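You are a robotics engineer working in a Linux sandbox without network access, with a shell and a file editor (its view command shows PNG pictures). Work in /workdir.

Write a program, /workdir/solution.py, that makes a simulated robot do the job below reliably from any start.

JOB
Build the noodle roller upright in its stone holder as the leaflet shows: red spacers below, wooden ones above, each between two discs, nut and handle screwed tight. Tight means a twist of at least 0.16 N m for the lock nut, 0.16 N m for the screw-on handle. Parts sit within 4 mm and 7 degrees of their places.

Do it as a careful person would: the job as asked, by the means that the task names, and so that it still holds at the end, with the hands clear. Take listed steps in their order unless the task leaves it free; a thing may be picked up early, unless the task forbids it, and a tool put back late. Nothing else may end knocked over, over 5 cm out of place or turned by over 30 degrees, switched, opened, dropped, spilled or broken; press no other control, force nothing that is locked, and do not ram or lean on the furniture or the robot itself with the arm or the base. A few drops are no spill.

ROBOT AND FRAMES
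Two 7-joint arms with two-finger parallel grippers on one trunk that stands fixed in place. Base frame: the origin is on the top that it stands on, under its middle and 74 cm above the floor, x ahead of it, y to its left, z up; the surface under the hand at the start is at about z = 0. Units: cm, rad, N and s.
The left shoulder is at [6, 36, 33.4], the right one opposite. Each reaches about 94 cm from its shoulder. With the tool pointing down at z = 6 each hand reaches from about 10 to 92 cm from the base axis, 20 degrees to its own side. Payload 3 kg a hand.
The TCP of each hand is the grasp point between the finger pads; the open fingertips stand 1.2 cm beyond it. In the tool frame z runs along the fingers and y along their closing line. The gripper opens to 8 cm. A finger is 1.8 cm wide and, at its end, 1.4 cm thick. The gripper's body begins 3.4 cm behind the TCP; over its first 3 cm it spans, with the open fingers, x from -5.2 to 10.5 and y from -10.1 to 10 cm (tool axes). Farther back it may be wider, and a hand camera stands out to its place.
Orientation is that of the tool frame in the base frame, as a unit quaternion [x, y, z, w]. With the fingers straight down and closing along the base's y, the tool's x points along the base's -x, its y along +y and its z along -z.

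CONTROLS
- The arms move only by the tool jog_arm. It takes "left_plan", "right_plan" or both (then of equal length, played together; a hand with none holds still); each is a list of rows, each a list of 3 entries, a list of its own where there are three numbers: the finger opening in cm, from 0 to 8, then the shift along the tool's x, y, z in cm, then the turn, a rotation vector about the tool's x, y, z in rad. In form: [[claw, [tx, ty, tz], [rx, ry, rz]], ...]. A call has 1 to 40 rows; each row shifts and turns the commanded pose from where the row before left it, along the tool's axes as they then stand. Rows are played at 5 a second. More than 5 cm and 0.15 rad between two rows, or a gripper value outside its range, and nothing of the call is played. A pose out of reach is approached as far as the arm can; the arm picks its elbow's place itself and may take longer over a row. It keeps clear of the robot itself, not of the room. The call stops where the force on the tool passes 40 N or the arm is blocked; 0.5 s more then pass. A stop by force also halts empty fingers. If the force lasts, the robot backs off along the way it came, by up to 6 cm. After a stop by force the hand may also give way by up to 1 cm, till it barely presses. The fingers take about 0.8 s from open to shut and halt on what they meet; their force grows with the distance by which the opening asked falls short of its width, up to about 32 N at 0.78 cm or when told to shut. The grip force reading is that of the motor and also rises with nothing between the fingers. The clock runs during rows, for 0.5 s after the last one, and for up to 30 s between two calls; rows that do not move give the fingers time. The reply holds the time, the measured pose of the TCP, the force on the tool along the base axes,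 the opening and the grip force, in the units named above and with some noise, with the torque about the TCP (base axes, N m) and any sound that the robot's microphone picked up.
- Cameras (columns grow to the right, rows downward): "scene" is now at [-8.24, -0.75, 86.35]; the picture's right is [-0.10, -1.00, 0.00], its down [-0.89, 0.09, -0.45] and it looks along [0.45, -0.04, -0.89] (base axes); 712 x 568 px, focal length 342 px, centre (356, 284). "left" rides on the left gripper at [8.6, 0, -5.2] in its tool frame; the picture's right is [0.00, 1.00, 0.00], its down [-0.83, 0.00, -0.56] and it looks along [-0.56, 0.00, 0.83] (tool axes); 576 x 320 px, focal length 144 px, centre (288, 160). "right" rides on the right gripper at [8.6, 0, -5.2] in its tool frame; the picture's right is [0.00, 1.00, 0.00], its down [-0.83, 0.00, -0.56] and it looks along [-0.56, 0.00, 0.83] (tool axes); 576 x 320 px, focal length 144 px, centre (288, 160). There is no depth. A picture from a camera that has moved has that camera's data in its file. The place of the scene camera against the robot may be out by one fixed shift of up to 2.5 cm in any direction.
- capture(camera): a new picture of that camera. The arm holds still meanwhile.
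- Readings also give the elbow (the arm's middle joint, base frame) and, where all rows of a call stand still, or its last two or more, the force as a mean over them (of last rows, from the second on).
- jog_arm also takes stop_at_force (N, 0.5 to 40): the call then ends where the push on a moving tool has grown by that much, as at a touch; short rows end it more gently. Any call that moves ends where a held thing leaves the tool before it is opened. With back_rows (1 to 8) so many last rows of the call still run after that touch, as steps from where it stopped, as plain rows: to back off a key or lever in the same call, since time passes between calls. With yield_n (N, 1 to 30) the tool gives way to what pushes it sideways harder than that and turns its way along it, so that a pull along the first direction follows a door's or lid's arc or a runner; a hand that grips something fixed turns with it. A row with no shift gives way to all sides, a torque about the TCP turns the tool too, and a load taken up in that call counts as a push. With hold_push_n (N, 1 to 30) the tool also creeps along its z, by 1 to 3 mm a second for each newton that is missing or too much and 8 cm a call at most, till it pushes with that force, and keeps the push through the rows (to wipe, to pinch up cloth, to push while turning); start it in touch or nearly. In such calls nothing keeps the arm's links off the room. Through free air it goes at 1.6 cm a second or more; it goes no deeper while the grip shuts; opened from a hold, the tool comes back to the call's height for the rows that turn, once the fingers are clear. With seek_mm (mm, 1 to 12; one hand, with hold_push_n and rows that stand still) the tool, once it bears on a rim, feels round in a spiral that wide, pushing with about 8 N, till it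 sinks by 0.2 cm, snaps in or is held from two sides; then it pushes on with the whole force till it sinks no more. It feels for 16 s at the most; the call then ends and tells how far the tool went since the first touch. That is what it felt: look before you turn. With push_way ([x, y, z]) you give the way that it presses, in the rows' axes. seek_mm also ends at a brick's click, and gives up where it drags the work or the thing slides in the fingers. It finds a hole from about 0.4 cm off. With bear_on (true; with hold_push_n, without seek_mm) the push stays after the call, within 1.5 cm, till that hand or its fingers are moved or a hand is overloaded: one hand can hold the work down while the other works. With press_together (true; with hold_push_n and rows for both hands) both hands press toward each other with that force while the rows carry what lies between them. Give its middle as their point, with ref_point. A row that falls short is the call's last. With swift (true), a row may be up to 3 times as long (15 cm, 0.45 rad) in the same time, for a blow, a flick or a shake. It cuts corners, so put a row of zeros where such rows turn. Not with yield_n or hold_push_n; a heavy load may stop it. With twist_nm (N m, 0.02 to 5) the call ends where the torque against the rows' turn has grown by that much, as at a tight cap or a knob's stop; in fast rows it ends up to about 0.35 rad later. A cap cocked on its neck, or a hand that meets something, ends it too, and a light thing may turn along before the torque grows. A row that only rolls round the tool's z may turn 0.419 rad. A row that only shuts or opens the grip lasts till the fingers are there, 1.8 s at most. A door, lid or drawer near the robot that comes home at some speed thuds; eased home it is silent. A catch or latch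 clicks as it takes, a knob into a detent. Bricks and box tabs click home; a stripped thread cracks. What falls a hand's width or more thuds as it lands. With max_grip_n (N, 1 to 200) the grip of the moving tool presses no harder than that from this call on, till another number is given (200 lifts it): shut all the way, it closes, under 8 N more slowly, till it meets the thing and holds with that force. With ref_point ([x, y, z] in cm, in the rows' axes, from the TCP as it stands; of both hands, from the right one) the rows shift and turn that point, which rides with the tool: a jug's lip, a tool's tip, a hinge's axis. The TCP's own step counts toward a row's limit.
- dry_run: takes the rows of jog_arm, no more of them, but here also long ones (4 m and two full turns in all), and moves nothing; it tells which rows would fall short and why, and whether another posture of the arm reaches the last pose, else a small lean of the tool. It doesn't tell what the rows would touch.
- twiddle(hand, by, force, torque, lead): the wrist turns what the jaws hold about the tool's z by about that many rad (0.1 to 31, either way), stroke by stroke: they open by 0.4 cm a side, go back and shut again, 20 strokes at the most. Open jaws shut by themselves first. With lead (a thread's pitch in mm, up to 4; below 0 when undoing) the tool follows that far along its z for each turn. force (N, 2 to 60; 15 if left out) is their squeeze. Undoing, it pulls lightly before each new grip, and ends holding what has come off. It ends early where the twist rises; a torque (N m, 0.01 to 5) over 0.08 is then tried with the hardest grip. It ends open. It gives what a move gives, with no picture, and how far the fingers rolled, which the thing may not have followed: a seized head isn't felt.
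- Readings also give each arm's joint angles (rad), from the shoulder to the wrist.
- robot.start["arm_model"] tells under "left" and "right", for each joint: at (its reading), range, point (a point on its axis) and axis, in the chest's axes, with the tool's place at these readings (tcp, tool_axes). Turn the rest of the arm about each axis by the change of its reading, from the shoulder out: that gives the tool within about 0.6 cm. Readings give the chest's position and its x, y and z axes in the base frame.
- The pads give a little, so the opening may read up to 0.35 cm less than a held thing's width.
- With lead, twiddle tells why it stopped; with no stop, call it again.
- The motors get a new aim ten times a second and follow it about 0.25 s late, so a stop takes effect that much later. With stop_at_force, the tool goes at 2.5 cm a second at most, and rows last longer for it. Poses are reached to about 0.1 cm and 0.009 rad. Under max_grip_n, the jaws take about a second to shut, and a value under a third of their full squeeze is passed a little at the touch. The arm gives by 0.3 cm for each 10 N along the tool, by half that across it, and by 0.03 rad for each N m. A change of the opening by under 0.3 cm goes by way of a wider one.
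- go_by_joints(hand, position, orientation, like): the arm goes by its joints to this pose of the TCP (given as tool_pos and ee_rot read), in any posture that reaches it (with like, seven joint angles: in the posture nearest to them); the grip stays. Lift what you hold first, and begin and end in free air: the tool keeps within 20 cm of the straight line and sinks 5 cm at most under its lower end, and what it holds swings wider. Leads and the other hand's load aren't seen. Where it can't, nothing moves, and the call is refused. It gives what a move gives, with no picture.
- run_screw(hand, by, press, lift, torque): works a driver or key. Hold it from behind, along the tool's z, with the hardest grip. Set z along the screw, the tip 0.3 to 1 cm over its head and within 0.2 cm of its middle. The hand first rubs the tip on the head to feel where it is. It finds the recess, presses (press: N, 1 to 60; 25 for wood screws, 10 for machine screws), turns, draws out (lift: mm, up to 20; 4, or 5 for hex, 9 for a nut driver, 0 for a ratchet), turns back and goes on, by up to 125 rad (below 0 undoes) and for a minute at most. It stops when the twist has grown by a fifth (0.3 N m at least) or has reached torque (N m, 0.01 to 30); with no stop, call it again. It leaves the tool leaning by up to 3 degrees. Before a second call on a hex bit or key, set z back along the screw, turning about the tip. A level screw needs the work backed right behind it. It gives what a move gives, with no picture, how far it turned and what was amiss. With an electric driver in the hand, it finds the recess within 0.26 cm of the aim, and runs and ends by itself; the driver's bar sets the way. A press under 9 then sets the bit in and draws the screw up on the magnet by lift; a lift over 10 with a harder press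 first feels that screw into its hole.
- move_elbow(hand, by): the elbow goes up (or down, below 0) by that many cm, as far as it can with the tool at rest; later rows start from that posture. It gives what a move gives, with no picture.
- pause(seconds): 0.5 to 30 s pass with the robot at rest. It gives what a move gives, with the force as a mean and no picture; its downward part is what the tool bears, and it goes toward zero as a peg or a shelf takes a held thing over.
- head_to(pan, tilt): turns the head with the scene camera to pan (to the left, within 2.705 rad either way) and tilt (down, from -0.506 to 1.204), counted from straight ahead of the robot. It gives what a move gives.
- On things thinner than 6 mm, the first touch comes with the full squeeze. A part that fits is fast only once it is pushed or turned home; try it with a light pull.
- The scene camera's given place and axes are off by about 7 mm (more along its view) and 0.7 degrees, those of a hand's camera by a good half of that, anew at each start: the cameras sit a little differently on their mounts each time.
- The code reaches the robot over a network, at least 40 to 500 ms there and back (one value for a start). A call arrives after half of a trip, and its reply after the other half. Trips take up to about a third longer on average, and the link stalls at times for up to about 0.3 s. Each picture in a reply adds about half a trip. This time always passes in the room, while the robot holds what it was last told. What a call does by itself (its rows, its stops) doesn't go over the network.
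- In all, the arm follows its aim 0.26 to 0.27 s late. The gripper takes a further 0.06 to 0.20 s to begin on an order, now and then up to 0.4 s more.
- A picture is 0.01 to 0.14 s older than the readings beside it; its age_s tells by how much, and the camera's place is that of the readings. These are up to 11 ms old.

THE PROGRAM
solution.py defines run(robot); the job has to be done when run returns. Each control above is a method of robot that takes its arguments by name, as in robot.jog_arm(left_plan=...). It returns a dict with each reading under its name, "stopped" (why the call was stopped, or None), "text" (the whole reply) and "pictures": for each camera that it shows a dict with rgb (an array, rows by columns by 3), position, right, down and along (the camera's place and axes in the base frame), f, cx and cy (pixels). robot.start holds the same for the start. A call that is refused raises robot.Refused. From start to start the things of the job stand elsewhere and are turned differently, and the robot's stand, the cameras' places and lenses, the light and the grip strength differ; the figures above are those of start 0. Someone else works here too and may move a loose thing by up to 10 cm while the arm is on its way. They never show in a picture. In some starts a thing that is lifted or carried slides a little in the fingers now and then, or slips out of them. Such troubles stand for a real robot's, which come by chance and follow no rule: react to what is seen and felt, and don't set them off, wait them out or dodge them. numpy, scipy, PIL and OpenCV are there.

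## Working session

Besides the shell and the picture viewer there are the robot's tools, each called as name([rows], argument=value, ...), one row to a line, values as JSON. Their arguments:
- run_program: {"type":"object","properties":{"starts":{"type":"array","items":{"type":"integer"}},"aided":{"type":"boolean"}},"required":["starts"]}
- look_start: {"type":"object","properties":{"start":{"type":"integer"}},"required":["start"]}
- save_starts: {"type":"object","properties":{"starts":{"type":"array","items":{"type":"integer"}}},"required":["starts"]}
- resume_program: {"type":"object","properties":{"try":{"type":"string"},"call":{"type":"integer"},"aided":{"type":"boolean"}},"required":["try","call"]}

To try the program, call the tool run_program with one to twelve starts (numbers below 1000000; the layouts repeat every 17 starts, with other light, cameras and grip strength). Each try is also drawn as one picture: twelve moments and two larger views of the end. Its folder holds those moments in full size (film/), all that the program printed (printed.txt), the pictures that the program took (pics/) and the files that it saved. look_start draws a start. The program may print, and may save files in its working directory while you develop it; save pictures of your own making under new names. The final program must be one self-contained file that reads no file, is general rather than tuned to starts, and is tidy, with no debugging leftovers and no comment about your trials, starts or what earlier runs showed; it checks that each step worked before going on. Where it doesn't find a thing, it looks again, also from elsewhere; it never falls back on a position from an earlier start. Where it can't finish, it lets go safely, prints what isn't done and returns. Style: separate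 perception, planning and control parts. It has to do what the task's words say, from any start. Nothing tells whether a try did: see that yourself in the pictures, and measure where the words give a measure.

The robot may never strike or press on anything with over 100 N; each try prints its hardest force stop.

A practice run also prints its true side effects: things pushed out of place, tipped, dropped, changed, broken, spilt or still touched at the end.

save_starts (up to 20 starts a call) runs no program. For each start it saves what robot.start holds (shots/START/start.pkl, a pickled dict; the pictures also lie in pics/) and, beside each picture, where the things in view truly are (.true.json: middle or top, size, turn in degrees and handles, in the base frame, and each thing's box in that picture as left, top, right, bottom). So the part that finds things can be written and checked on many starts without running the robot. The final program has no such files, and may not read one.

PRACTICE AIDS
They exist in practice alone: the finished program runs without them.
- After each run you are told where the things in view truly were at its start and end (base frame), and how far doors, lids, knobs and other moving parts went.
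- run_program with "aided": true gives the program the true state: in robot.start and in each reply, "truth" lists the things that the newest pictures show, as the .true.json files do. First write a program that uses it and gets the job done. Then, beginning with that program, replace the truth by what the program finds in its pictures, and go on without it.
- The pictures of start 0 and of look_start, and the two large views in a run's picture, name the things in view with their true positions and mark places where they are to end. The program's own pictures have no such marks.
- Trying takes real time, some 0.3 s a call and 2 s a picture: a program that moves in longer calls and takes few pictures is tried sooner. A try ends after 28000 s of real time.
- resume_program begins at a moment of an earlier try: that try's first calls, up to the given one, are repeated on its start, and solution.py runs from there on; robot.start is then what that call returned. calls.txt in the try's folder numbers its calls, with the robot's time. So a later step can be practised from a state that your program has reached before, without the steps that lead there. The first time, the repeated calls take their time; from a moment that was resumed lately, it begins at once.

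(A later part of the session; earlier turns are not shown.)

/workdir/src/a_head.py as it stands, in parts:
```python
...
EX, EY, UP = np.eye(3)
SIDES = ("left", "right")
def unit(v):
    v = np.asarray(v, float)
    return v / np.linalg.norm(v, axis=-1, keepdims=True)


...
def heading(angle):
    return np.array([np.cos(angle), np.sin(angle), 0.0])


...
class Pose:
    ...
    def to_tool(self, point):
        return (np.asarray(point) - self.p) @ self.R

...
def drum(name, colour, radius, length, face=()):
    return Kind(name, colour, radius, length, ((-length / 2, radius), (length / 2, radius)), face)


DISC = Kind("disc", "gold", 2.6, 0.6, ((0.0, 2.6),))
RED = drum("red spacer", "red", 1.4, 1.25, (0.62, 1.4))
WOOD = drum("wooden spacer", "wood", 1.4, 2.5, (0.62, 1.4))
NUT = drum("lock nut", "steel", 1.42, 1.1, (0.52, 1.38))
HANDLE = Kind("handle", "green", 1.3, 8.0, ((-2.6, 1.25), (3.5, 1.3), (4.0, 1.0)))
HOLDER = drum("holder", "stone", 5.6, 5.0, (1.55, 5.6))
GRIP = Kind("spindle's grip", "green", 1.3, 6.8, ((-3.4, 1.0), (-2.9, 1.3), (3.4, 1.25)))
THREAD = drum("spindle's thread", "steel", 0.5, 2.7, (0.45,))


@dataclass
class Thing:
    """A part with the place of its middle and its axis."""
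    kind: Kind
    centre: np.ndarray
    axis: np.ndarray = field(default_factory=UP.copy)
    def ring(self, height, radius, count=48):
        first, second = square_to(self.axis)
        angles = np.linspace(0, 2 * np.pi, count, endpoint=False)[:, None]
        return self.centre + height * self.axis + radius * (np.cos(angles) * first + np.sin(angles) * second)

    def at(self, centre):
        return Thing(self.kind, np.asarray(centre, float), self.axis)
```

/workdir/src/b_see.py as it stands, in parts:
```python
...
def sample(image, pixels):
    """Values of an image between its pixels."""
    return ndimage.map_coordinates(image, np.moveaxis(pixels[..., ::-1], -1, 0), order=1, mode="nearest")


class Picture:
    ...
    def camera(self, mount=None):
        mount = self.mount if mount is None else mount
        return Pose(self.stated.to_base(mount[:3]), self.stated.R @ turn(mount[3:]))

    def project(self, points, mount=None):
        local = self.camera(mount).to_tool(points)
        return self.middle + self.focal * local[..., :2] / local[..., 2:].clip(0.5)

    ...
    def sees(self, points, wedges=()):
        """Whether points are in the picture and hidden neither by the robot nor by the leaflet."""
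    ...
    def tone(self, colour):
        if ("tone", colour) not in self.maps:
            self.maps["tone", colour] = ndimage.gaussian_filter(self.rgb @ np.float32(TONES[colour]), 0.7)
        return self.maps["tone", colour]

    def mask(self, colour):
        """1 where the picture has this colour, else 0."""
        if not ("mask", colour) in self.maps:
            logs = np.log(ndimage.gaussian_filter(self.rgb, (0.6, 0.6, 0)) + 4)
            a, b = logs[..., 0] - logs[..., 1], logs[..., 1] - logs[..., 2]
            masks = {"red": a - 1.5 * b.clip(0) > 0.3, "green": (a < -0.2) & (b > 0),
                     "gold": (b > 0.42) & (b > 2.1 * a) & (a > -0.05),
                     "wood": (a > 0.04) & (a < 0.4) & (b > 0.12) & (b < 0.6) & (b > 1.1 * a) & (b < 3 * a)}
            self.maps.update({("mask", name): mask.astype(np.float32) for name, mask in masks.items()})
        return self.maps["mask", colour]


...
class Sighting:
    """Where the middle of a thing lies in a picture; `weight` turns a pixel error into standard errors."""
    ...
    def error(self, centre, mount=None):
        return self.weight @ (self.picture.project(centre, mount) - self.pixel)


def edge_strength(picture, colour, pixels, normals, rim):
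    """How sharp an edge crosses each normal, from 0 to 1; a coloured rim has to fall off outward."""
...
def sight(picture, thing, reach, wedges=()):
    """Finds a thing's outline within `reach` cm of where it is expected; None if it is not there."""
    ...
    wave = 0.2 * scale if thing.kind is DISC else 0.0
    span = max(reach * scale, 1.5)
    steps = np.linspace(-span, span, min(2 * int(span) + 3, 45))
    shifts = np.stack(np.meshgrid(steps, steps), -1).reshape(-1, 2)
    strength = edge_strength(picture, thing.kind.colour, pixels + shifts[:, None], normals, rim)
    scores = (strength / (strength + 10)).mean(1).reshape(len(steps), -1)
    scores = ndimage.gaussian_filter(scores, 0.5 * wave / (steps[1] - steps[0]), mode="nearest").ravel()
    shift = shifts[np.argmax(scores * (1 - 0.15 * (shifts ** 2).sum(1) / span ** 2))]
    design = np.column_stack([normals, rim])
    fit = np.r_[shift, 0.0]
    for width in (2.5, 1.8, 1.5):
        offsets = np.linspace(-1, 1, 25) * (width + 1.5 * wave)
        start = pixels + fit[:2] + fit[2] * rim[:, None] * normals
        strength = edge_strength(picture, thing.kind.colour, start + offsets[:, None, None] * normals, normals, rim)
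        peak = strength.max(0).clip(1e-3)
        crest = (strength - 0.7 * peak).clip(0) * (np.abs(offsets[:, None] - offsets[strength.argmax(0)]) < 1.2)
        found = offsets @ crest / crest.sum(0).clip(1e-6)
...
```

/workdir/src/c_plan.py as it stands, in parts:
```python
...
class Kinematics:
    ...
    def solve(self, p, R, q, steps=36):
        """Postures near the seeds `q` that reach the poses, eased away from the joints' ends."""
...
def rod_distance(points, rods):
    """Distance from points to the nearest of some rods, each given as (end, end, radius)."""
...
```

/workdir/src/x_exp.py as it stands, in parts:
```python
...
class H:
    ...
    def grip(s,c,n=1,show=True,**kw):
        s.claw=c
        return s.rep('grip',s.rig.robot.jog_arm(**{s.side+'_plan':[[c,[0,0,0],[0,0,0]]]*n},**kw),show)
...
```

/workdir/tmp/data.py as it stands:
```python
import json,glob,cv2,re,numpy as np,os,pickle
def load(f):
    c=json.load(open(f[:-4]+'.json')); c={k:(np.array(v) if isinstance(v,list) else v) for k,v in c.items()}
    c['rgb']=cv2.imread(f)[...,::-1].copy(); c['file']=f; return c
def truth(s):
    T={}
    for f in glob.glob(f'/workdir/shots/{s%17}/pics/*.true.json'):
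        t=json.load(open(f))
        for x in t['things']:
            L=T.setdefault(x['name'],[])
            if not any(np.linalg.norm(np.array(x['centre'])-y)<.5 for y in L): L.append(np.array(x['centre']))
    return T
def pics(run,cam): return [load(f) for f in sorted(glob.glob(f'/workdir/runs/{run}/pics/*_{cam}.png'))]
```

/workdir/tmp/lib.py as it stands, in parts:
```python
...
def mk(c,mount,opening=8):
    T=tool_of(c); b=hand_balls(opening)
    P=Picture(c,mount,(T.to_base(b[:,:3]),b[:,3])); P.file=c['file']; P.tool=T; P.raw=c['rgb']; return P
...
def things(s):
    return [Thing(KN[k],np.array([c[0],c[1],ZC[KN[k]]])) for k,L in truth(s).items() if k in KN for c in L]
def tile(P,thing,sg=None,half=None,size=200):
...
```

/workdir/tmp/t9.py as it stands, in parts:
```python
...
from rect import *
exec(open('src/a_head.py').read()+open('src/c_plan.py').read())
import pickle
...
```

View /workdir/tmp/a.png

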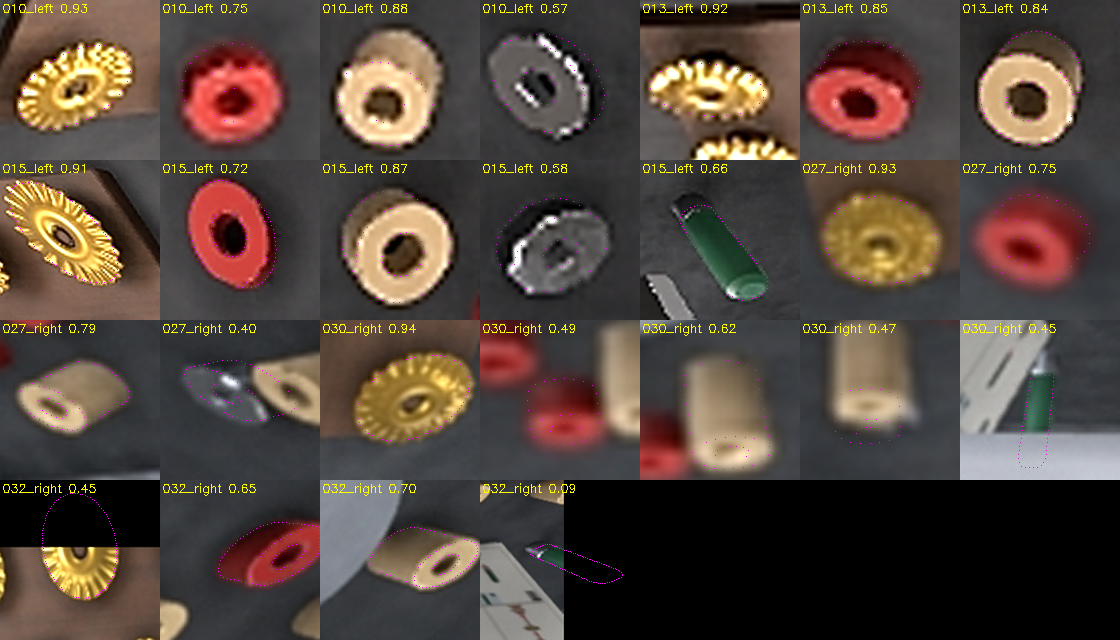

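```bash
cd /workdir; cat >> src/b_see.py <<'E'


def calibrate(things, pictures, wedges=()):
    """Improves the cameras' mounts and the things' places until all pictures agree.
    The things stand at known heights, and the pictures look at them from several sides."""
    mounts = list({id(picture.mount): picture.mount for picture in pictures}.values())
    spread = np.tile([0.3, 0.3, 0.3, 0.006, 0.006, 0.006], len(mounts))
    for reach in (1.0, 0.4):
        seen = [(k, [id(m) for m in mounts].index(id(picture.mount)), sight(picture, thing, reach, wedges))
                for picture in pictures for k, thing in enumerate(things)
                if picture.focal * thing.kind.radius / np.linalg.norm(thing.centre - picture.stated.p) > 4
                and picture.sees(thing.ring(thing.kind.length / 2, thing.kind.radius, 8), wedges).all()]
        seen = [entry for entry in seen if entry[2] and entry[2].support > 0.6]
        before = np.array([thing.centre for thing in things])

        def errors(x):
            trial, shifts = x[:len(spread)].reshape(-1, 6), x[len(spread):].reshape(-1, 2)
            centres = before + np.column_stack([shifts, np.zeros(len(shifts))])
            return np.concatenate([sighting.error(centres[k], trial[m]) for k, m, sighting in seen]
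                                  + [x[:len(spread)] / spread, 0.3 * shifts.ravel()])

        x = least_squares(errors, np.r_[np.ravel(mounts), np.zeros(2 * len(things))], loss="soft_l1",
                          f_scale=1.5, x_scale=np.r_[spread, np.full(2 * len(things), 0.3)], max_nfev=15).x
        for mount, better in zip(mounts, x[:len(spread)].reshape(-1, 6)):
            mount[:] = better
        for thing, shift in zip(things, x[len(spread):].reshape(-1, 2)):
            thing.centre = thing.centre + (*shift, 0)
    return seen
E
cat > tmp/p2.py <<'E'
from lib import *
res={}
for s in (1,2,3,5,6,8,9,10,11,12):
    M={k:np.zeros(6) for k in SIDES}; Ps=[mk(c,M[k]) for k in SIDES for c in pics(f'015_start{s}',k)[1:6]]
    T=things(s); T0=[t.centre.copy() for t in T]
    t0=time.time(); seen=calibrate(T,Ps); dt=time.time()-t0
    E=np.array([t.centre-c for t,c in zip(T,T0)])[:,:2]
    px=np.array([sg.picture.project(T[k].centre)-sg.pixel for k,m,sg in seen]); kn=np.array([T[k].kind.name for k,m,sg in seen])
    print(s,len(seen),f'{dt:.1f}s','L',M['left'][:3],np.degrees(M['left'][3:]),'R',M['right'][:3],np.degrees(M['right'][3:]),'pos rms',np.sqrt((E**2).mean(0)).round(3),'max',np.abs(E).max().round(2),{k[:4]:np.sqrt((px[kn==k]**2).mean()).round(2).item() for k in set(kn)})
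    res[s]=M
pickle.dump(res,open('tmp/mounts.pkl','wb'))
E
python3 tmp/p2.py
```

```text
1 76 1.3s L [ 0.05 -0.18  0.19] [ 0.12  0.43 -0.1 ] R [0.05 0.09 0.52] [ 0.02 -0.32 -0.25] pos rms [0.12 0.07] max 0.22 {'hand': 0.0, 'red ': 0.14, 'disc': 0.2, 'wood': 0.11}
2 76 1.2s L [-0.07  0.34  0.29] [ 0.24 -0.08  0.03] R [ 0.25 -0.3  -0.46] [-0.25 -0.02 -0.1 ] pos rms [0.07 0.07] max 0.13 {'disc': 0.21, 'wood': 0.09, 'hand': 0.03, 'lock': 0.26, 'red ': 0.11}
3 69 1.3s L [-0.02 -0.13 -0.76] [-0.07  0.12 -0.02] R [ 0.11  0.3  -0.33] [-0.08  0.02  0.35] pos rms [0.07 0.08] max 0.15 {'red ': 0.23, 'disc': 0.16, 'wood': 0.14}
5 70 1.1s L [-0.07  0.1  -0.19] [-0.31 -0.21  0.02] R [ 0.07 -0.16  0.41] [-0.36 -0.22 -0.06] pos rms [0.08 0.04] max 0.11 {'hand': 0.15, 'red ': 0.12, 'disc': 0.22, 'wood': 0.09}
6 75 1.2s L [ 0.32 -0.3  -0.36] [-0.09 -0.01  0.5 ] R [ 0.06 -0.09  0.11] [0.06 0.02 0.38] pos rms [0.07 0.04] max 0.11 {'red ': 0.17, 'disc': 0.17, 'wood': 0.12}
8 85 1.4s L [-0.25  0.12  0.25] [-0.02 -0.32 -0.32] R [ 0.28 -0.39 -0.12] [-0.24 -0.19  0.04] pos rms [0.06 0.07] max 0.14 {'disc': 0.14, 'wood': 0.1, 'hand': 0.31, 'lock': 0.0, 'red ': 0.12}
9 84 1.4s L [-0.2   0.06  0.84] [ 0.04 -0.09  0.45] R [-0.06  0.35 -0.28] [-0.17  0.02  0.16] pos rms [0.06 0.14] max 0.36 {'disc': 0.14, 'wood': 0.09, 'hand': 0.46, 'lock': 0.0, 'red ': 0.13}
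10 82 1.3s L [-0.06  0.12 -0.68] [-0.4   0.3  -0.36] R [-0.43 -0.25  0.36] [ 0.55  0.4  -0.22] pos rms [0.14 0.13] max 0.24 {'disc': 0.19, 'wood': 0.16, 'hand': 0.34, 'lock': 0.0, 'red ': 0.19}
11 79 1.2s L [ 0.38 -0.15  0.17] [-0.1  -0.44 -0.33] R [ 0.14  0.25 -0.27] [-0.4  -0.12  0.26] pos rms [0.07 0.1 ] max 0.17 {'disc': 0.35, 'wood': 0.11, 'hand': 0.49, 'lock': 0.26, 'red ': 0.14}
12 78 1.5s L [-0.51  0.16 -0.57] [-0.49 -0.24  0.19] R [ 0.06 -0.14 -0.29] [ 0.24 -0.17  0.19] pos rms [0.04 0.09] max 0.16 {'disc': 0.22, 'wood': 0.1, 'hand': 0.0, 'lock': 0.15, 'red ': 0.14}
```

```bash
cd /workdir; cat > tmp/p3.py <<'E'
from lib import *
for s in (1,2,3,5,6,8,9,10,11,12):
    M={k:np.zeros(6) for k in SIDES}; Ps=[mk(c,M[k]) for k in SIDES for c in pics(f'015_start{s}',k)[1:6]]
    T=things(s); T0=np.array([t.centre.copy() for t in T])
    seen=calibrate(T,Ps)
    E=np.array([t.centre-c for t,c in zip(T,T0)])[:,:2]
    used=[k for k in range(len(T)) if sum(e[0]==k for e in seen)>=3]
    print(s,'mean',E[used].mean(0),'std',E[used].std(0).round(3))
    if s in(9,10):
        for k in used: print('   ',T[k].kind.name,T0[k],E[k])
    def proj(P,X,m,ex):
        l=P.camera(m).to_tool(X); u=l[:2]/l[2]; return P.middle+ex[2:4]+P.focal*(1+ex[0])*u*(1+ex[1]*(u@u))
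    def run(free):
        def er(x):
            tr=x[:12].reshape(2,6); ex=x[12:20].reshape(2,4)*free[:4]; dz=x[20:22]*free[4]; sh=x[22:].reshape(-1,2)
            C=T0+np.c_[sh,[dz[0] if t.kind is DISC else dz[1] for t in T]]
            return np.concatenate([sg.weight@(proj(sg.picture,C[k],tr[m],ex[m])-sg.pixel) for k,m,sg in seen]+[x[:12]/np.tile([.3,.3,.3,.006,.006,.006],2),x[12:22]*.1,sh.ravel()/free[5]])
        r=least_squares(er,np.r_[M['left'],M['right'],np.zeros(10+2*len(T))],loss='soft_l1',f_scale=1.5,x_scale='jac',max_nfev=20)
        sh=r.x[22:].reshape(-1,2)[used]
        print('   ',free,'cost',round(r.cost,1),'ex',(r.x[12:22]*100).round(1),'L',r.x[:3],'R',r.x[6:9],'err',np.sqrt((sh**2).mean()).round(3))
    if s in (1,3,9,10):
      for free in ([0,0,0,0,0,3],[0,0,0,0,0,.03],[1,0,0,0,0,3],[1,1,0,0,0,3],[0,0,0,0,1,3],[1,1,1,1,1,3]): run(np.array(free))
E
python3 tmp/p3.py
```

```text
1 mean [-0.1  0. ] std [0.05 0.04]
    [0 0 0 0 0 3] cost 22.7 ex [ 0.  0. -0.  0.  0.  0.  0. -0.  0. -0.] L [ 0.05 -0.18  0.19] R [0.05 0.09 0.52] err 0.086
    [0.   0.   0.   0.   0.   0.03] cost 59.9 ex [-0.  0.  0. -0. -0. -0.  0. -0. -0. -0.] L [ 0.03 -0.18  0.18] R [0.04 0.11 0.55] err 0.046
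    [1 0 0 0 0 3] cost 19.3 ex [-0.2  0.   0.  -0.   0.9  0.  -0.   0.  -0.   0. ] L [ 0.06 -0.17  0.23] R [0.07 0.09 0.29] err 0.091
    [1 1 0 0 0 3] cost 18.3 ex [-0.2 -0.1  0.  -0.   0.7  0.2 -0.   0.   0.   0. ] L [ 0.06 -0.17  0.26] R [0.06 0.11 0.25] err 0.098
    [0 0 0 0 1 3] cost 21.9 ex [-0.  0. -0. -0. -0. -0. -0.  0. 30. 30.] L [ 0.05 -0.01 -0.06] R [0.05 0.25 0.28] err 0.085
    [1 1 1 1 1 3] cost 15.5 ex [ -0.1  -0.1 -28.8  33.6   1.1   0.1 -36.8  79.4  17.6  15.3] L [ 0.02 -0.07  0.09] R [0.02 0.21 0.04] err 0.094
2 mean [0.06 0.06] std [0.03 0.04]
3 mean [-0.07  0.06] std [0.04 0.06]
    [0 0 0 0 0 3] cost 25.7 ex [ 0. -0.  0.  0.  0. -0. -0. -0. -0. -0.] L [-0.02 -0.13 -0.76] R [ 0.11  0.3  -0.33] err 0.081
    [0.   0.   0.   0.   0.   0.03] cost 58.8 ex [-0. -0.  0.  0. -0. -0.  0. -0. -0.  0.] L [-0.03 -0.11 -0.79] R [ 0.12  0.32 -0.33] err 0.048
    [1 0 0 0 0 3] cost 24.4 ex [-0.3 -0.   0.   0.   0.4 -0.   0.   0.  -0.   0. ] L [-0.01 -0.12 -0.69] R [ 0.12  0.29 -0.45] err 0.082
    [1 1 0 0 0 3] cost 23.4 ex [-0.4  0.1  0.  -0.   0.5  0.  -0.  -0.  -0.  -0. ] L [-0.01 -0.1  -0.72] R [ 0.12  0.29 -0.47] err 0.083
    [0 0 0 0 1 3] cost 23.9 ex [ -0.   -0.   -0.    0.   -0.   -0.    0.    0.  -48.5 -46.9] L [-0.02 -0.39 -0.36] R [0.11 0.03 0.05] err 0.081
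    [1 1 1 1 1 3] cost 20.3 ex [ -0.4   0.1  21.1 -54.7   0.7   0.    0.4  25.2 -56.9 -55.8] L [ 0.02 -0.44 -0.23] R [ 0.12 -0.01 -0.06] err 0.084
5 mean [-0.08  0.02] std [0.03 0.04]
6 mean [-0.06 -0.01] std [0.03 0.04]
8 mean [ 0.06 -0.05] std [0.03 0.05]
9 mean [-0.05 -0.11] std [0.04 0.03]
    disc [ 32.5 -23.7   2.2] [-0.06 -0.08]
    disc [ 31.3 -31.8   2.2] [-0.09 -0.1 ]
    disc [ 30.1 -39.9   2.2] [-0.11 -0.11]
    disc [ 28.9 -48.    2.2] [-0.13 -0.13]
    disc [ 39.8 -28.9   2.2] [-0.04 -0.13]
    disc [ 38.6 -37.1   2.2] [-0.06 -0.05]
    disc [ 37.4 -45.2   2.2] [-0.07 -0.06]
    red spacer [27.3   0.4   0.62] [-0.03 -0.11]
    red spacer [41.3   6.1   0.62] [-0.03 -0.13]
    red spacer [32.2  10.8   0.62] [-0.   -0.12]
    wooden spacer [21.2   1.    1.25] [-0.  -0.1]
    wooden spacer [32.9   5.1   1.25] [-0.07 -0.11]
    wooden spacer [40.6  12.7   1.25] [-0.01 -0.1 ]
    handle [36.5 27.2  4. ] [-0.01 -0.19]
    [0 0 0 0 0 3] cost 24.1 ex [-0.  0.  0.  0. -0. -0. -0. -0. -0.  0.] L [-0.2   0.06  0.84] R [-0.06  0.35 -0.28] err 0.092
    [0.   0.   0.   0.   0.   0.03] cost 84.3 ex [-0.  0. -0.  0.  0. -0.  0. -0. -0.  0.] L [-0.2   0.06  0.85] R [-0.06  0.36 -0.26] err 0.067
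    [1 0 0 0 0 3] cost 22.3 ex [ 0.4 -0.   0.   0.   0.1  0.   0.  -0.  -0.   0. ] L [-0.2   0.05  0.74] R [-0.06  0.35 -0.31] err 0.095
    [1 1 0 0 0 3] cost 22.2 ex [ 0.4  0.   0.  -0.   0.1 -0.  -0.   0.   0.  -0. ] L [-0.2   0.05  0.73] R [-0.06  0.34 -0.29] err 0.093
    [0 0 0 0 1 3] cost 23.8 ex [ -0.   -0.   -0.   -0.    0.   -0.    0.   -0.   -9.2 -11. ] L [-0.2  -0.    0.92] R [-0.06  0.29 -0.19] err 0.089
    [1 1 1 1 1 3] cost 21.5 ex [  0.5   0.  -10.   24.7  -0.1  -0.    6.6 -40.9  -4.1  -4.7] L [-0.22  0.04  0.74] R [-0.05  0.29 -0.2 ] err 0.092
10 mean [0.13 0.11] std [0.06 0.06]
    disc [ 31.7 -23.7   2.2] [0.13 0.1 ]
    disc [ 31.7 -31.9   2.2] [0.19 0.12]
    disc [ 31.8 -40.1   2.2] [0.15 0.18]
    disc [ 31.8 -48.3   2.2] [0.22 0.24]
    disc [ 39.7 -27.7   2.2] [0.15 0.07]
    disc [ 39.8 -35.9   2.2] [0.1  0.11]
    disc [ 39.8 -44.1   2.2] [0.15 0.15]
    red spacer [27.3   0.9   0.62] [0.06 0.02]
    red spacer [29.1  16.9   0.62] [-0.01  0.14]
    red spacer [40.5  10.8   0.62] [0.1 0.1]
    wooden spacer [26.6  11.    1.25] [0.11 0.04]
    wooden spacer [40.6   3.9   1.25] [0.11 0.04]
    wooden spacer [46.8   7.1   1.25] [0.16 0.09]
    [0 0 0 0 0 3] cost 39.5 ex [-0. -0. -0.  0.  0. -0.  0. -0. -0. -0.] L [-0.06  0.12 -0.68] R [-0.43 -0.25  0.36] err 0.13
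    [0.   0.   0.   0.   0.   0.03] cost 136.1 ex [ 0. -0. -0.  0. -0.  0. -0. -0. -0.  0.] L [-0.04  0.12 -0.67] R [-0.45 -0.25  0.34] err 0.088
    [1 0 0 0 0 3] cost 36.3 ex [-0.6 -0.  -0.   0.   0.3  0.  -0.  -0.   0.   0. ] L [-0.06  0.15 -0.54] R [-0.43 -0.26  0.27] err 0.127
    [1 1 0 0 0 3] cost 36.1 ex [-0.5 -0.   0.  -0.   0.3  0.1 -0.  -0.  -0.   0. ] L [-0.06  0.14 -0.53] R [-0.43 -0.24  0.24] err 0.123
    [0 0 0 0 1 3] cost 36.0 ex [ 0.  -0.  -0.   0.   0.   0.  -0.   0.   2.7  8.9] L [-0.06  0.18 -0.72] R [-0.43 -0.22  0.29] err 0.119
    [1 1 1 1 1 3] cost 32.8 ex [ -0.5  -0.  -15.   -9.9   0.7   0.   11.7  84.5  -7.4  -3.5] L [-0.08  0.12 -0.49] R [-0.41 -0.23  0.17] err 0.117
11 mean [ 0.06 -0.08] std [0.03 0.05]
12 mean [0.01 0.09] std [0.04 0.04]
```

```bash
cd /workdir; python3 - <<'E'
s=open('src/a_head.py').read()
s=s.replace('''THREAD = drum("spindle's thread", "steel", 0.5, 2.7, (0.45,))
''','''THREAD = drum("spindle's thread", "steel", 0.5, 2.7, (0.45,))
SHAFT = drum("spindle's shaft", "steel", 0.5, 10.0)
SPINDLE = drum("spindle", "steel", 0.5, 26.4)
GRIP_AT, SHAFT_AT, THREAD_AT = -9.75, 3.0, 11.85      # from the spindle's middle toward its tip
SPINDLE_SLOPE = -0.045                                # lying on its grip and its tip
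LEAFLET_WIDTH, LEAFLET_DEPTH, LEAFLET_HEIGHT = 42.0, 19.3, 26.5
PEG_HEIGHT = 2.2                                      # of a disc's middle on the board
''')
s=s.replace('''        return Thing(self.kind, np.asarray(centre, float), self.axis)
''','''        return Thing(self.kind, np.asarray(centre, float), self.axis)

    def piece(self, kind, offset):
        return Thing(kind, self.centre + offset * self.axis, self.axis)

    @property
    def upright(self):
        return abs(self.axis[2]) > 0.7


def leaflet_wedge(foot, yaw):
    """The folded leaflet as planes (normals, offsets), from the middle of its front foot."""
    back, along = heading(yaw), heading(yaw + np.pi / 2)
    slopes = [unit(sign * back * LEAFLET_HEIGHT + UP * LEAFLET_DEPTH / 2) for sign in (-1, 1)]
    normals = np.array(slopes + [along, -along, UP])
    corners = foot + np.array([0 * UP, LEAFLET_DEPTH * back, LEAFLET_WIDTH / 2 * along,
                               -LEAFLET_WIDTH / 2 * along, LEAFLET_HEIGHT * UP])
    return normals, (normals * corners).sum(1)


def holder_wedge(holder):
    normals = np.array([heading(angle) for angle in np.arange(12) * np.pi / 6] + [UP])
    return normals, normals @ holder.centre + np.r_[np.full(12, HOLDER.radius), HOLDER.length / 2]
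''')
open('src/a_head.py','w').write(s)
s=open('src/b_see.py').read()
a=s.index("    design = np.column_stack([normals, rim])"); b=s.index("def calibrate")
s=s[:a]+'''    middle = picture.project(thing.centre)
    stretch = (normals[:, :, None] * (pixels - middle)[:, None]).reshape(-1, 4)
    design = np.column_stack([normals, rim, stretch])
    prior = np.r_[0.3, 0.3, 2.0, np.full(4, 60.0 if thing.kind is DISC else 1000.0)]
    fit = np.r_[shift, np.zeros(5)]
    for width in (2.5, 1.8, 1.5):
        offsets = np.linspace(-1, 1, 25) * (width + 1.5 * wave)
        start = pixels + fit[:2] + (design[:, 2:] @ fit[2:])[:, None] * normals
        strength = edge_strength(picture, thing.kind.colour, start + offsets[:, None, None] * normals, normals, rim)
        peak = strength.max(0).clip(1e-3)
        crest = (strength - 0.7 * peak).clip(0) * (np.abs(offsets[:, None] - offsets[strength.argmax(0)]) < 1.2)
        found = offsets @ crest / crest.sum(0).clip(1e-6)
        trust = peak ** 2 / (peak ** 2 + 25) * (strength[[0, -1]].max(0) < 0.95 * peak)
        step = np.zeros(7)
        for _ in range(4):
            weights = trust / (1 + ((found - design @ step) / (0.6 + wave)) ** 2)
            normal = design.T @ (weights[:, None] * design) + np.diag(prior)
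            step = np.linalg.solve(normal, design.T @ (weights * found) - prior * np.r_[0, 0, fit[2:]])
        fit += step
    information = np.linalg.inv(np.linalg.inv(normal)[:2, :2] * (0.8 + wave) ** 2 + 0.15 ** 2 * np.eye(2))
    return Sighting(picture, middle + fit[:2], np.linalg.cholesky(information).T, weights.mean())


def locate(thing, pictures, ways, wedges=(), support=0.35):
    """Moves a thing to where the pictures show it; None if they do not.
    Each row of `ways` is a direction in which it may be off, as long as its likely error."""
    ways, found = np.array(ways, float), thing
    for reach in (2 * np.linalg.norm(ways, axis=1).max(), 0.25):
        sightings = [sight(picture, found, reach, wedges) for picture in pictures]
        sightings = [sighting for sighting in sightings if sighting and sighting.support > support]
        if not sightings:
            return None

        def errors(x):
            return np.concatenate([sighting.error(thing.centre + x @ ways) for sighting in sightings] + [x])

        found = thing.at(thing.centre + least_squares(errors, np.zeros(len(ways)), loss="soft_l1", f_scale=2).x @ ways)
    return found


def level(doubt):
    """The ways in which a thing at a known height may be off."""
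    return doubt * np.array([EX, EY])


'''+s[b:]
s=s.replace("[0.3, 0.3, 0.3, 0.006, 0.006, 0.006]","[0.25, 0.25, 0.5, 0.006, 0.006, 0.006]")
s=s.replace('''    def mask(self, colour):''','''    def edges(self):
        """Edge directions as doubled angles, with a length from 0 (flat) to 1 (sharp)."""
        if "edges" not in self.maps:
            down, right = np.gradient(self.tone("steel"))
            slope = right + 1j * down
            self.maps["edges"] = ndimage.gaussian_filter(slope ** 2 / (np.abs(slope) ** 2 + 12), 0.7)
        return self.maps["edges"]

    def mask(self, colour):''')
s=s.replace('if not ("mask", colour) in self.maps','if ("mask", colour) not in self.maps')
s+='''

def table_grid(height, step, around=None, radius=0.0):
    """Points at one height over the whole table, or within `radius` of a point."""
    if around is None:
        return np.mgrid[0:72:step, -68:56:step, height:height + 0.5].reshape(3, -1).T
    offsets = np.mgrid[-radius:radius + 1e-6:step, -radius:radius + 1e-6:step, 0:1].reshape(3, -1).T
    return offsets + (*around[:2], height)


def vote(pictures, centres, radius, wedges, score):
    """The mean of score(picture, centres) over the pictures that show each centre, near ones first."""
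    total, weights = np.zeros(len(centres)), np.full(len(centres), 0.05)
    for picture in pictures:
        seen = picture.sees(centres, wedges)
        size = picture.focal * radius / np.linalg.norm(centres[seen] - picture.stated.p, axis=1)
        weight = ((size - 1.5) / 5).clip(0, 1)
        total[seen] += weight * score(picture, centres[seen])
        weights[seen] += weight
    return total / weights


def colour_score(kind, axis):
    """Scores how well a patch of the kind's colour fills its silhouette and no more."""
    low, high = kind.rings[0][0], kind.rings[-1][0]
    angles = np.arange(12)[:, None, None] * np.pi / 6 + 0.1

    def score(picture, centres):
        rays = centres - picture.stated.p
        first = unit(np.cross(rays, axis + 1e-3 * EX))
        ways = np.cos(angles) * first + np.sin(angles) * unit(np.cross(rays, first))
        along = (ways @ axis)[..., None]
        middle = centres + (low + high) / 2 * axis
        rim = kind.radius * unit(ways - along * axis) + (high - low) / 2 * np.tanh(4 * along) * axis
        margin = 0.35 + 1.5 * np.linalg.norm(rays, axis=1, keepdims=True) / picture.focal
        mask = picture.mask(kind.colour)
        inner = sample(mask, picture.project(middle + np.array([0.8, 0.55])[:, None, None, None] * rim))
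        return inner.mean((0, 1)) - 0.8 * sample(mask, picture.project(middle + rim + margin * ways)).mean(0)

    return score


def edge_score(*curves):
    """Scores how well edges run along some curves, each given as points from the centre."""
    def score(picture, centres):
        total = 0.0
        for curve in curves:
            pixels = picture.project(centres[:, None] + curve)
            steps = np.diff(pixels, axis=1) @ (1, 1j)
            edges = sample(picture.edges(), (pixels[:, 1:] + pixels[:, :-1]) / 2)
            total -= (edges * np.exp(-2j * np.angle(steps))).real.mean(1) / len(curves)
        return total

    return score


def face_score(kind):
    """Scores the rings on the top face of an upright grey thing."""
    rings = [Thing(kind, np.zeros(3)).ring(kind.length / 2, radius, count)
             for radius, count in zip(kind.face, (12, 24))]
    return edge_score(*(np.vstack([ring, ring[:1]]) for ring in rings))


def best_apart(scores, centres, floor, apart, count):
    """Numbers of the best-scoring centres that lie apart from each other."""
    chosen, scores = [], scores.copy()
    while len(chosen) < count and len(scores) and scores.max() > floor:
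        chosen.append(int(np.argmax(scores)))
        scores[np.linalg.norm((centres - centres[chosen[-1]])[:, :2], axis=1) < apart] = -1
    return chosen


def rest_poses(kind):
    """The heights and axes at which a loose part can rest."""
    if kind is DISC:
        return [(PEG_HEIGHT, UP), (kind.length / 2, UP)]
    lying = [(kind.radius, heading(angle)) for angle in np.arange(12) * np.pi / 12]
    return lying if kind is GRIP else [(kind.length / 2, UP)] + lying


def find_coloured(kind, pictures, wedges, count, around=None):
    """The best places for parts of one kind, as (score, thing)."""
    def coloured(picture, points):
        return sample(ndimage.maximum_filter(picture.mask(kind.colour), 3), picture.project(points))

    places, candidates = {}, []
    for height, axis in rest_poses(kind):
        if height not in places:
            grid = table_grid(height, 0.35, around, 3.0)
            places[height] = grid[vote(pictures, grid, kind.radius, wedges, coloured) > 0.45]
        scores = vote(pictures, places[height], kind.radius, wedges, colour_score(kind, axis))
        scores -= 0.04 * ((height, axis) is not None and not np.array_equal(axis, rest_poses(kind)[0][1]) and kind is not GRIP)
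        candidates += [(scores[k], Thing(kind, places[height][k], axis))
                       for k in best_apart(scores, places[height], 0.3, 2.0, count + 3)]
    scores = np.array([score for score, _ in candidates])
    centres = np.array([thing.centre for _, thing in candidates])
    return [candidates[k] for k in best_apart(scores, centres, 0.3, max(1.8 * kind.radius, 0.7 * kind.length), count)]


def find_grey(kind, pictures, wedges, taken=(), around=None):
    """The best place for the holder or the nut away from the places already taken, as (score, thing)."""
    grid = table_grid(kind.length / 2, 0.3 if kind is NUT else 0.5, around, 3.0)
    for thing in taken:
        grid = grid[rod_distance(grid, [body_rod(thing)]) > 0.8]
    scores = vote(pictures, grid, kind.radius, wedges, face_score(kind))
    return scores.max(), Thing(kind, grid[np.argmax(scores)])


def body_rod(thing):
    half = max(thing.kind.length / 2 - thing.kind.radius, 0.01) * thing.axis
    return thing.centre - half, thing.centre + half, thing.kind.radius


def find_shaft(grip, pictures, wedges):
    """The spindle that a lying green grip belongs to, as (score, thing)."""
    start = np.arctan2(grip.axis[1], grip.axis[0])
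    best = (-1.0, None)
    for angle in start + np.add.outer([0, np.pi], np.radians(np.arange(-14, 14.1, 0.7))).ravel():
        axis = unit(heading(angle) + SPINDLE_SLOPE * UP)
        spindle = Thing(SPINDLE, grip.centre - GRIP_AT * axis, axis)
        line = np.linspace(-7, 12, 20)[:, None] * axis
        score = vote(pictures, spindle.centre[None], GRIP.radius, wedges,
                     edge_score(*(line + side * heading(angle + np.pi / 2) for side in (-0.45, 0.45))))[0]
        best = max(best, (score, spindle), key=lambda entry: entry[0])
    return best


def find_leaflet(pictures):
    """The leaflet's pale foot on the dark table, as (score, middle of the foot, yaw)."""
    def score(picture, feet):
        brightness = np.log(picture.tone("steel") + 10)
        above, ahead = (feet[:, None] + line + offset for offset in (0.6 * (0.36 * back + UP), -0.7 * back))
        contrast = sample(brightness, picture.project(above)) - sample(brightness, picture.project(ahead))
        seen = picture.sees(above) & picture.sees(ahead)
        return (contrast.clip(-0.4, 0.4) * seen) @ signs, seen @ np.abs(signs)

    places = np.r_[np.linspace(-0.49, 0.49, 22), -0.55, -0.52, 0.52, 0.55]
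    signs = np.where(np.abs(places) < 0.5, 1.0, -0.5)
    best = (-1.0, np.array([52.0, -8.0, 0.0]), 0.0)
    for step, span, turns in ((1.0, 27, np.arange(-0.4, 0.41, 0.04)), (0.3, 2, np.arange(-0.04, 0.041, 0.01))):
        grid = table_grid(0.0, step, best[1], span)
        grid = grid[(grid[:, 0] > 36) & (grid[:, 0] < 64)]
        for yaw in best[2] + turns:
            back, line = heading(yaw), LEAFLET_WIDTH * places[:, None] * heading(yaw + np.pi / 2)
            total, seen = np.sum([score(picture, grid) for picture in pictures], 0)
            scores = total / (seen + 10) / 0.4
            best = max(best, (scores.max(), grid[np.argmax(scores)], yaw), key=lambda entry: entry[0])
    return best
'''
open('src/b_see.py','w').write(s)
E
cat > tmp/p4.py <<'E'
from lib import *
def near(t,T):
    c=[np.linalg.norm((t.centre-x.centre)[:2]) for x in T if x.kind is t.kind]; return min(c) if c else -1
for s in map(int,sys.argv[2:]):
    M={k:np.zeros(6) for k in SIDES}; n=int(sys.argv[1])
    Ps=[mk(c,M[k]) for k in SIDES for c in pics(f'015_start{s}',k)[1:1+n]]
    T=things(s); t0=time.time()
    sc,foot,yaw=find_leaflet(Ps[::n]); W=[leaflet_wedge(foot,yaw)]
    out=f'{s} leaf {sc:.2f} {foot[:2]} {np.degrees(yaw):.0f} ({time.time()-t0:.1f}s)'; t0=time.time()
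    sc,h=find_grey(HOLDER,Ps,W); out+=f' holder {sc:.2f} {h.centre[:2]} ({time.time()-t0:.1f}s)'; W.append(holder_wedge(h)); taken=[h]
    print(out)
    for kind,c in ((DISC,7),(RED,3),(WOOD,3),(HANDLE,1),(GRIP,1)):
        t0=time.time(); F=find_coloured(kind,Ps,W,c+1); taken+=[t for _,t in F[:c]]
        print('   ',kind.name[:6],' '.join(f'{sc:.2f}/{near(t,T):.1f}{"" if t.upright and (t.kind is not DISC or t.centre[2]>1) else "L"}' for sc,t in F),f'({time.time()-t0:.1f}s)',end='')
    t0=time.time(); sc,sp=find_shaft(F[0][1],Ps,W); print('\n    spindle',round(sc,2),sp.centre-truth(s)['roller spindle'][0],f'({time.time()-t0:.1f}s)',end=''); taken.append(sp)
    t0=time.time(); sc,nu=find_grey(NUT,Ps,W,taken); sc2,n2=find_grey(NUT,Ps,W,taken+[nu]); print(f'  nut {sc:.2f}/{near(nu,T):.1f} next {sc2:.2f} {n2.centre[:2]} ({(time.time()-t0)/2:.1f}s)')
E
python3 tmp/p4.py 1 1 2 3 5 6 8 9 10 11 12
```

```text
1 leaf 0.73 [49.5  2.3] 9 (0.5s) holder 0.64 [36. -4.] (0.3s)
    disc 0.87/0.9 0.86/0.5 0.85/0.4 0.85/0.8 0.82/0.8 0.82/0.9 0.78/0.9 (0.1s)    red sp 0.88/0.5 0.87/0.6L 0.85/0.6L (0.2s)    wooden 0.88/1.0 0.83/0.9 0.77/0.6L 0.46/2.6L (0.3s)    handle 0.89/0.4 0.79/26.7L (0.2s)    spindl 0.83/-1.0L 0.81/-1.0L (0.1s)
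    spindle 0.57 [-0.49 -0.66 -0.14] (0.0s)  nut 0.39/0.4 next 0.31 [37.5  7.6] (0.9s)
2 leaf 0.74 [ 54.4 -25.9] 2 (0.5s) holder 0.70 [ 37.  -18.5] (0.3s)
    disc 0.95/1.1L 0.80/0.4 0.78/0.6 0.74/0.6 0.73/0.7 0.72/1.0L 0.71/0.3 (0.1s)    red sp 0.92/0.4 0.92/0.4 0.82/0.7 (0.2s)    wooden 0.91/0.6 0.91/0.3 0.88/0.3 0.68/49.5L (0.8s)    handle 0.85/0.3 0.77/35.0L (0.2s)    spindl 0.81/-1.0L 0.55/-1.0L (0.1s)
    spindle 0.61 [ 0.39  0.13 -0.14] (0.0s)  nut 0.33/0.1 next 0.31 [70.8 16. ] (1.0s)
3 leaf 0.73 [ 49.8 -16. ] 1 (0.5s) holder 0.56 [36.5 -9. ] (0.3s)
    disc 0.82/0.2 0.82/0.3 0.80/0.5 0.77/0.8L 0.76/0.2 0.75/0.4 0.73/0.5 (0.2s)    red sp 0.92/0.6 0.91/0.3 0.85/0.9 (0.2s)    wooden 0.92/0.5 0.92/0.6 0.91/0.4 0.68/34.4L (0.5s)    handle 0.88/0.3 0.77/32.6L (0.2s)    spindl 0.81/-1.0L 0.65/-1.0L (0.1s)
    spindle 0.6 [-0.63 -0.14 -0.14] (0.0s)  nut 0.30/0.2 next 0.25 [69.6 25.6] (1.0s)
5 leaf 0.75 [ 47.1 -12.2] -3 (0.5s) holder 0.52 [36.5 -8.5] (0.3s)
    disc 0.73/0.6 0.73/0.7 0.72/8.2L 0.69/0.5 0.67/0.1 0.67/0.4 0.65/1.5L (0.2s)    red sp 0.89/0.3 0.88/0.2 0.88/0.2 0.39/2.7L (0.2s)    wooden 0.92/0.2 0.92/0.2 0.87/0.2L 0.69/41.7L (0.5s)    handle 0.90/0.3 0.84/19.7L (0.2s)    spindl 0.88/-1.0L 0.68/-1.0L (0.1s)
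    spindle 0.47 [ 0.02  0.46 -0.14] (0.0s)  nut 0.35/0.6 next 0.27 [41.7 22.9] (0.9s)
6 leaf 0.74 [ 54.1 -17.2] -0 (0.5s) holder 0.69 [36.5 -8.5] (0.4s)
    disc 0.95/1.6L 0.85/0.1 0.84/0.2 0.82/0.2 0.80/0.4 0.79/0.4 0.70/0.2 (0.2s)    red sp 0.89/0.1 0.88/0.4 0.81/0.2L (0.2s)    wooden 0.87/0.9 0.86/0.4 0.74/40.5L 0.66/0.6L (0.6s)    handle 0.79/21.4L 0.79/0.4 (0.2s)    spindl 0.83/-1.0L 0.55/-1.0L (0.1s)
    spindle 0.61 [-0.02 -0.28 -0.14] (0.0s)  nut 0.33/0.4 next 0.27 [ 6.  43.9] (1.0s)
8 leaf 0.73 [54.1  2.3] -8 (0.5s) holder 0.65 [37.  -8.5] (0.4s)
    disc 0.85/0.2 0.85/0.2 0.85/0.1 0.79/0.2 0.78/0.3 0.78/0.3 0.73/0.1 (0.2s)    red sp 0.92/0.7 0.86/0.8 0.84/0.7 0.36/2.2L (0.2s)    wooden 0.92/0.4 0.84/0.5 0.81/0.6L 0.67/40.7L (0.5s)    handle 0.90/0.7 0.83/15.3L (0.2s)    spindl 0.87/-1.0L 0.74/-1.0L (0.1s)
    spindle 0.57 [ 0.53  0.31 -0.14] (0.0s)  nut 0.35/0.6 next 0.25 [  6.3 -44. ] (1.0s)
9 leaf 0.68 [47.1 -5.1] -1 (0.5s) holder 0.64 [31.5 -9.5] (0.3s)
    disc 0.95/0.6L 0.83/0.9 0.82/0.5 0.82/0.5 0.81/1.0 0.79/0.8 0.79/0.4L (0.1s)    red sp 0.90/1.0 0.89/0.5 0.85/0.9 (0.2s)    wooden 0.92/1.1 0.89/0.7 0.84/1.4 0.66/48.7L (0.5s)    handle 0.91/0.7 0.85/18.0L (0.2s)    spindl 0.89/-1.0L 0.76/-1.0L (0.1s)
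    spindle 0.57 [ 0.11 -0.22 -0.14] (0.0s)  nut 0.44/0.2 next 0.30 [66.3 25.6] (0.9s)
10 leaf 0.53 [ 48.1 -13.4] 3 (0.5s) holder 0.61 [36.5 -7. ] (0.3s)
    disc 0.82/1.2 0.79/1.4 0.78/1.6L 0.78/1.1L 0.77/1.2L 0.74/1.2L 0.74/1.4 (0.2s)    red sp 0.91/1.4 0.88/1.6L 0.84/1.7L 0.31/4.0L (0.2s)    wooden 0.87/1.2L 0.79/1.2L 0.70/46.5L 0.69/51.1L (0.5s)    handle 0.73/29.8L 0.72/0.7 (0.2s)    spindl 0.77/-1.0L 0.55/-1.0L (0.1s)
    spindle 0.56 [ 0.28  1.12 -0.14] (0.0s)  nut 0.35/1.1 next 0.35 [40.5  3.1] (0.9s)
11 leaf 0.74 [ 48.4 -13.8] 3 (0.5s) holder 0.46 [ 31.5 -14.5] (0.3s)
    disc 0.95/0.4L 0.84/0.4 0.83/0.8 0.81/0.4L 0.78/0.6 0.78/0.7 0.77/0.5 (0.2s)    red sp 0.90/0.9 0.90/0.8 0.88/1.2 0.33/1.9L (0.2s)    wooden 0.91/1.1 0.91/0.9 0.90/1.1 0.75/43.9L (0.6s)    handle 0.85/0.5 0.83/18.3L (0.2s)    spindl 0.87/-1.0L 0.69/-1.0L (0.1s)
    spindle 0.52 [ 0.29  0.01 -0.14] (0.0s)  nut 0.31/0.1 next 0.26 [  7.5 -45.5] (0.9s)
12 leaf 0.63 [ 55.4 -10. ] 3 (0.5s) holder 0.46 [36.5 -8. ] (0.4s)
    disc 0.80/1.0L 0.80/0.9L 0.79/1.2L 0.77/0.4 0.76/1.4L 0.76/1.6L 0.75/1.5L (0.2s)    red sp 0.89/1.3 0.86/1.4 0.80/1.1 0.30/2.0L (0.2s)    wooden 0.86/1.0 0.84/1.4 0.73/25.0L 0.70/38.3L (0.5s)    handle 0.81/1.2 0.76/18.0L (0.2s)    spindl 0.81/-1.0L 0.64/-1.0L (0.1s)
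    spindle 0.55 [ 0.98  0.51 -0.14] (0.0s)  nut 0.45/1.1 next 0.35 [70.5 26.5] (1.1s)
```

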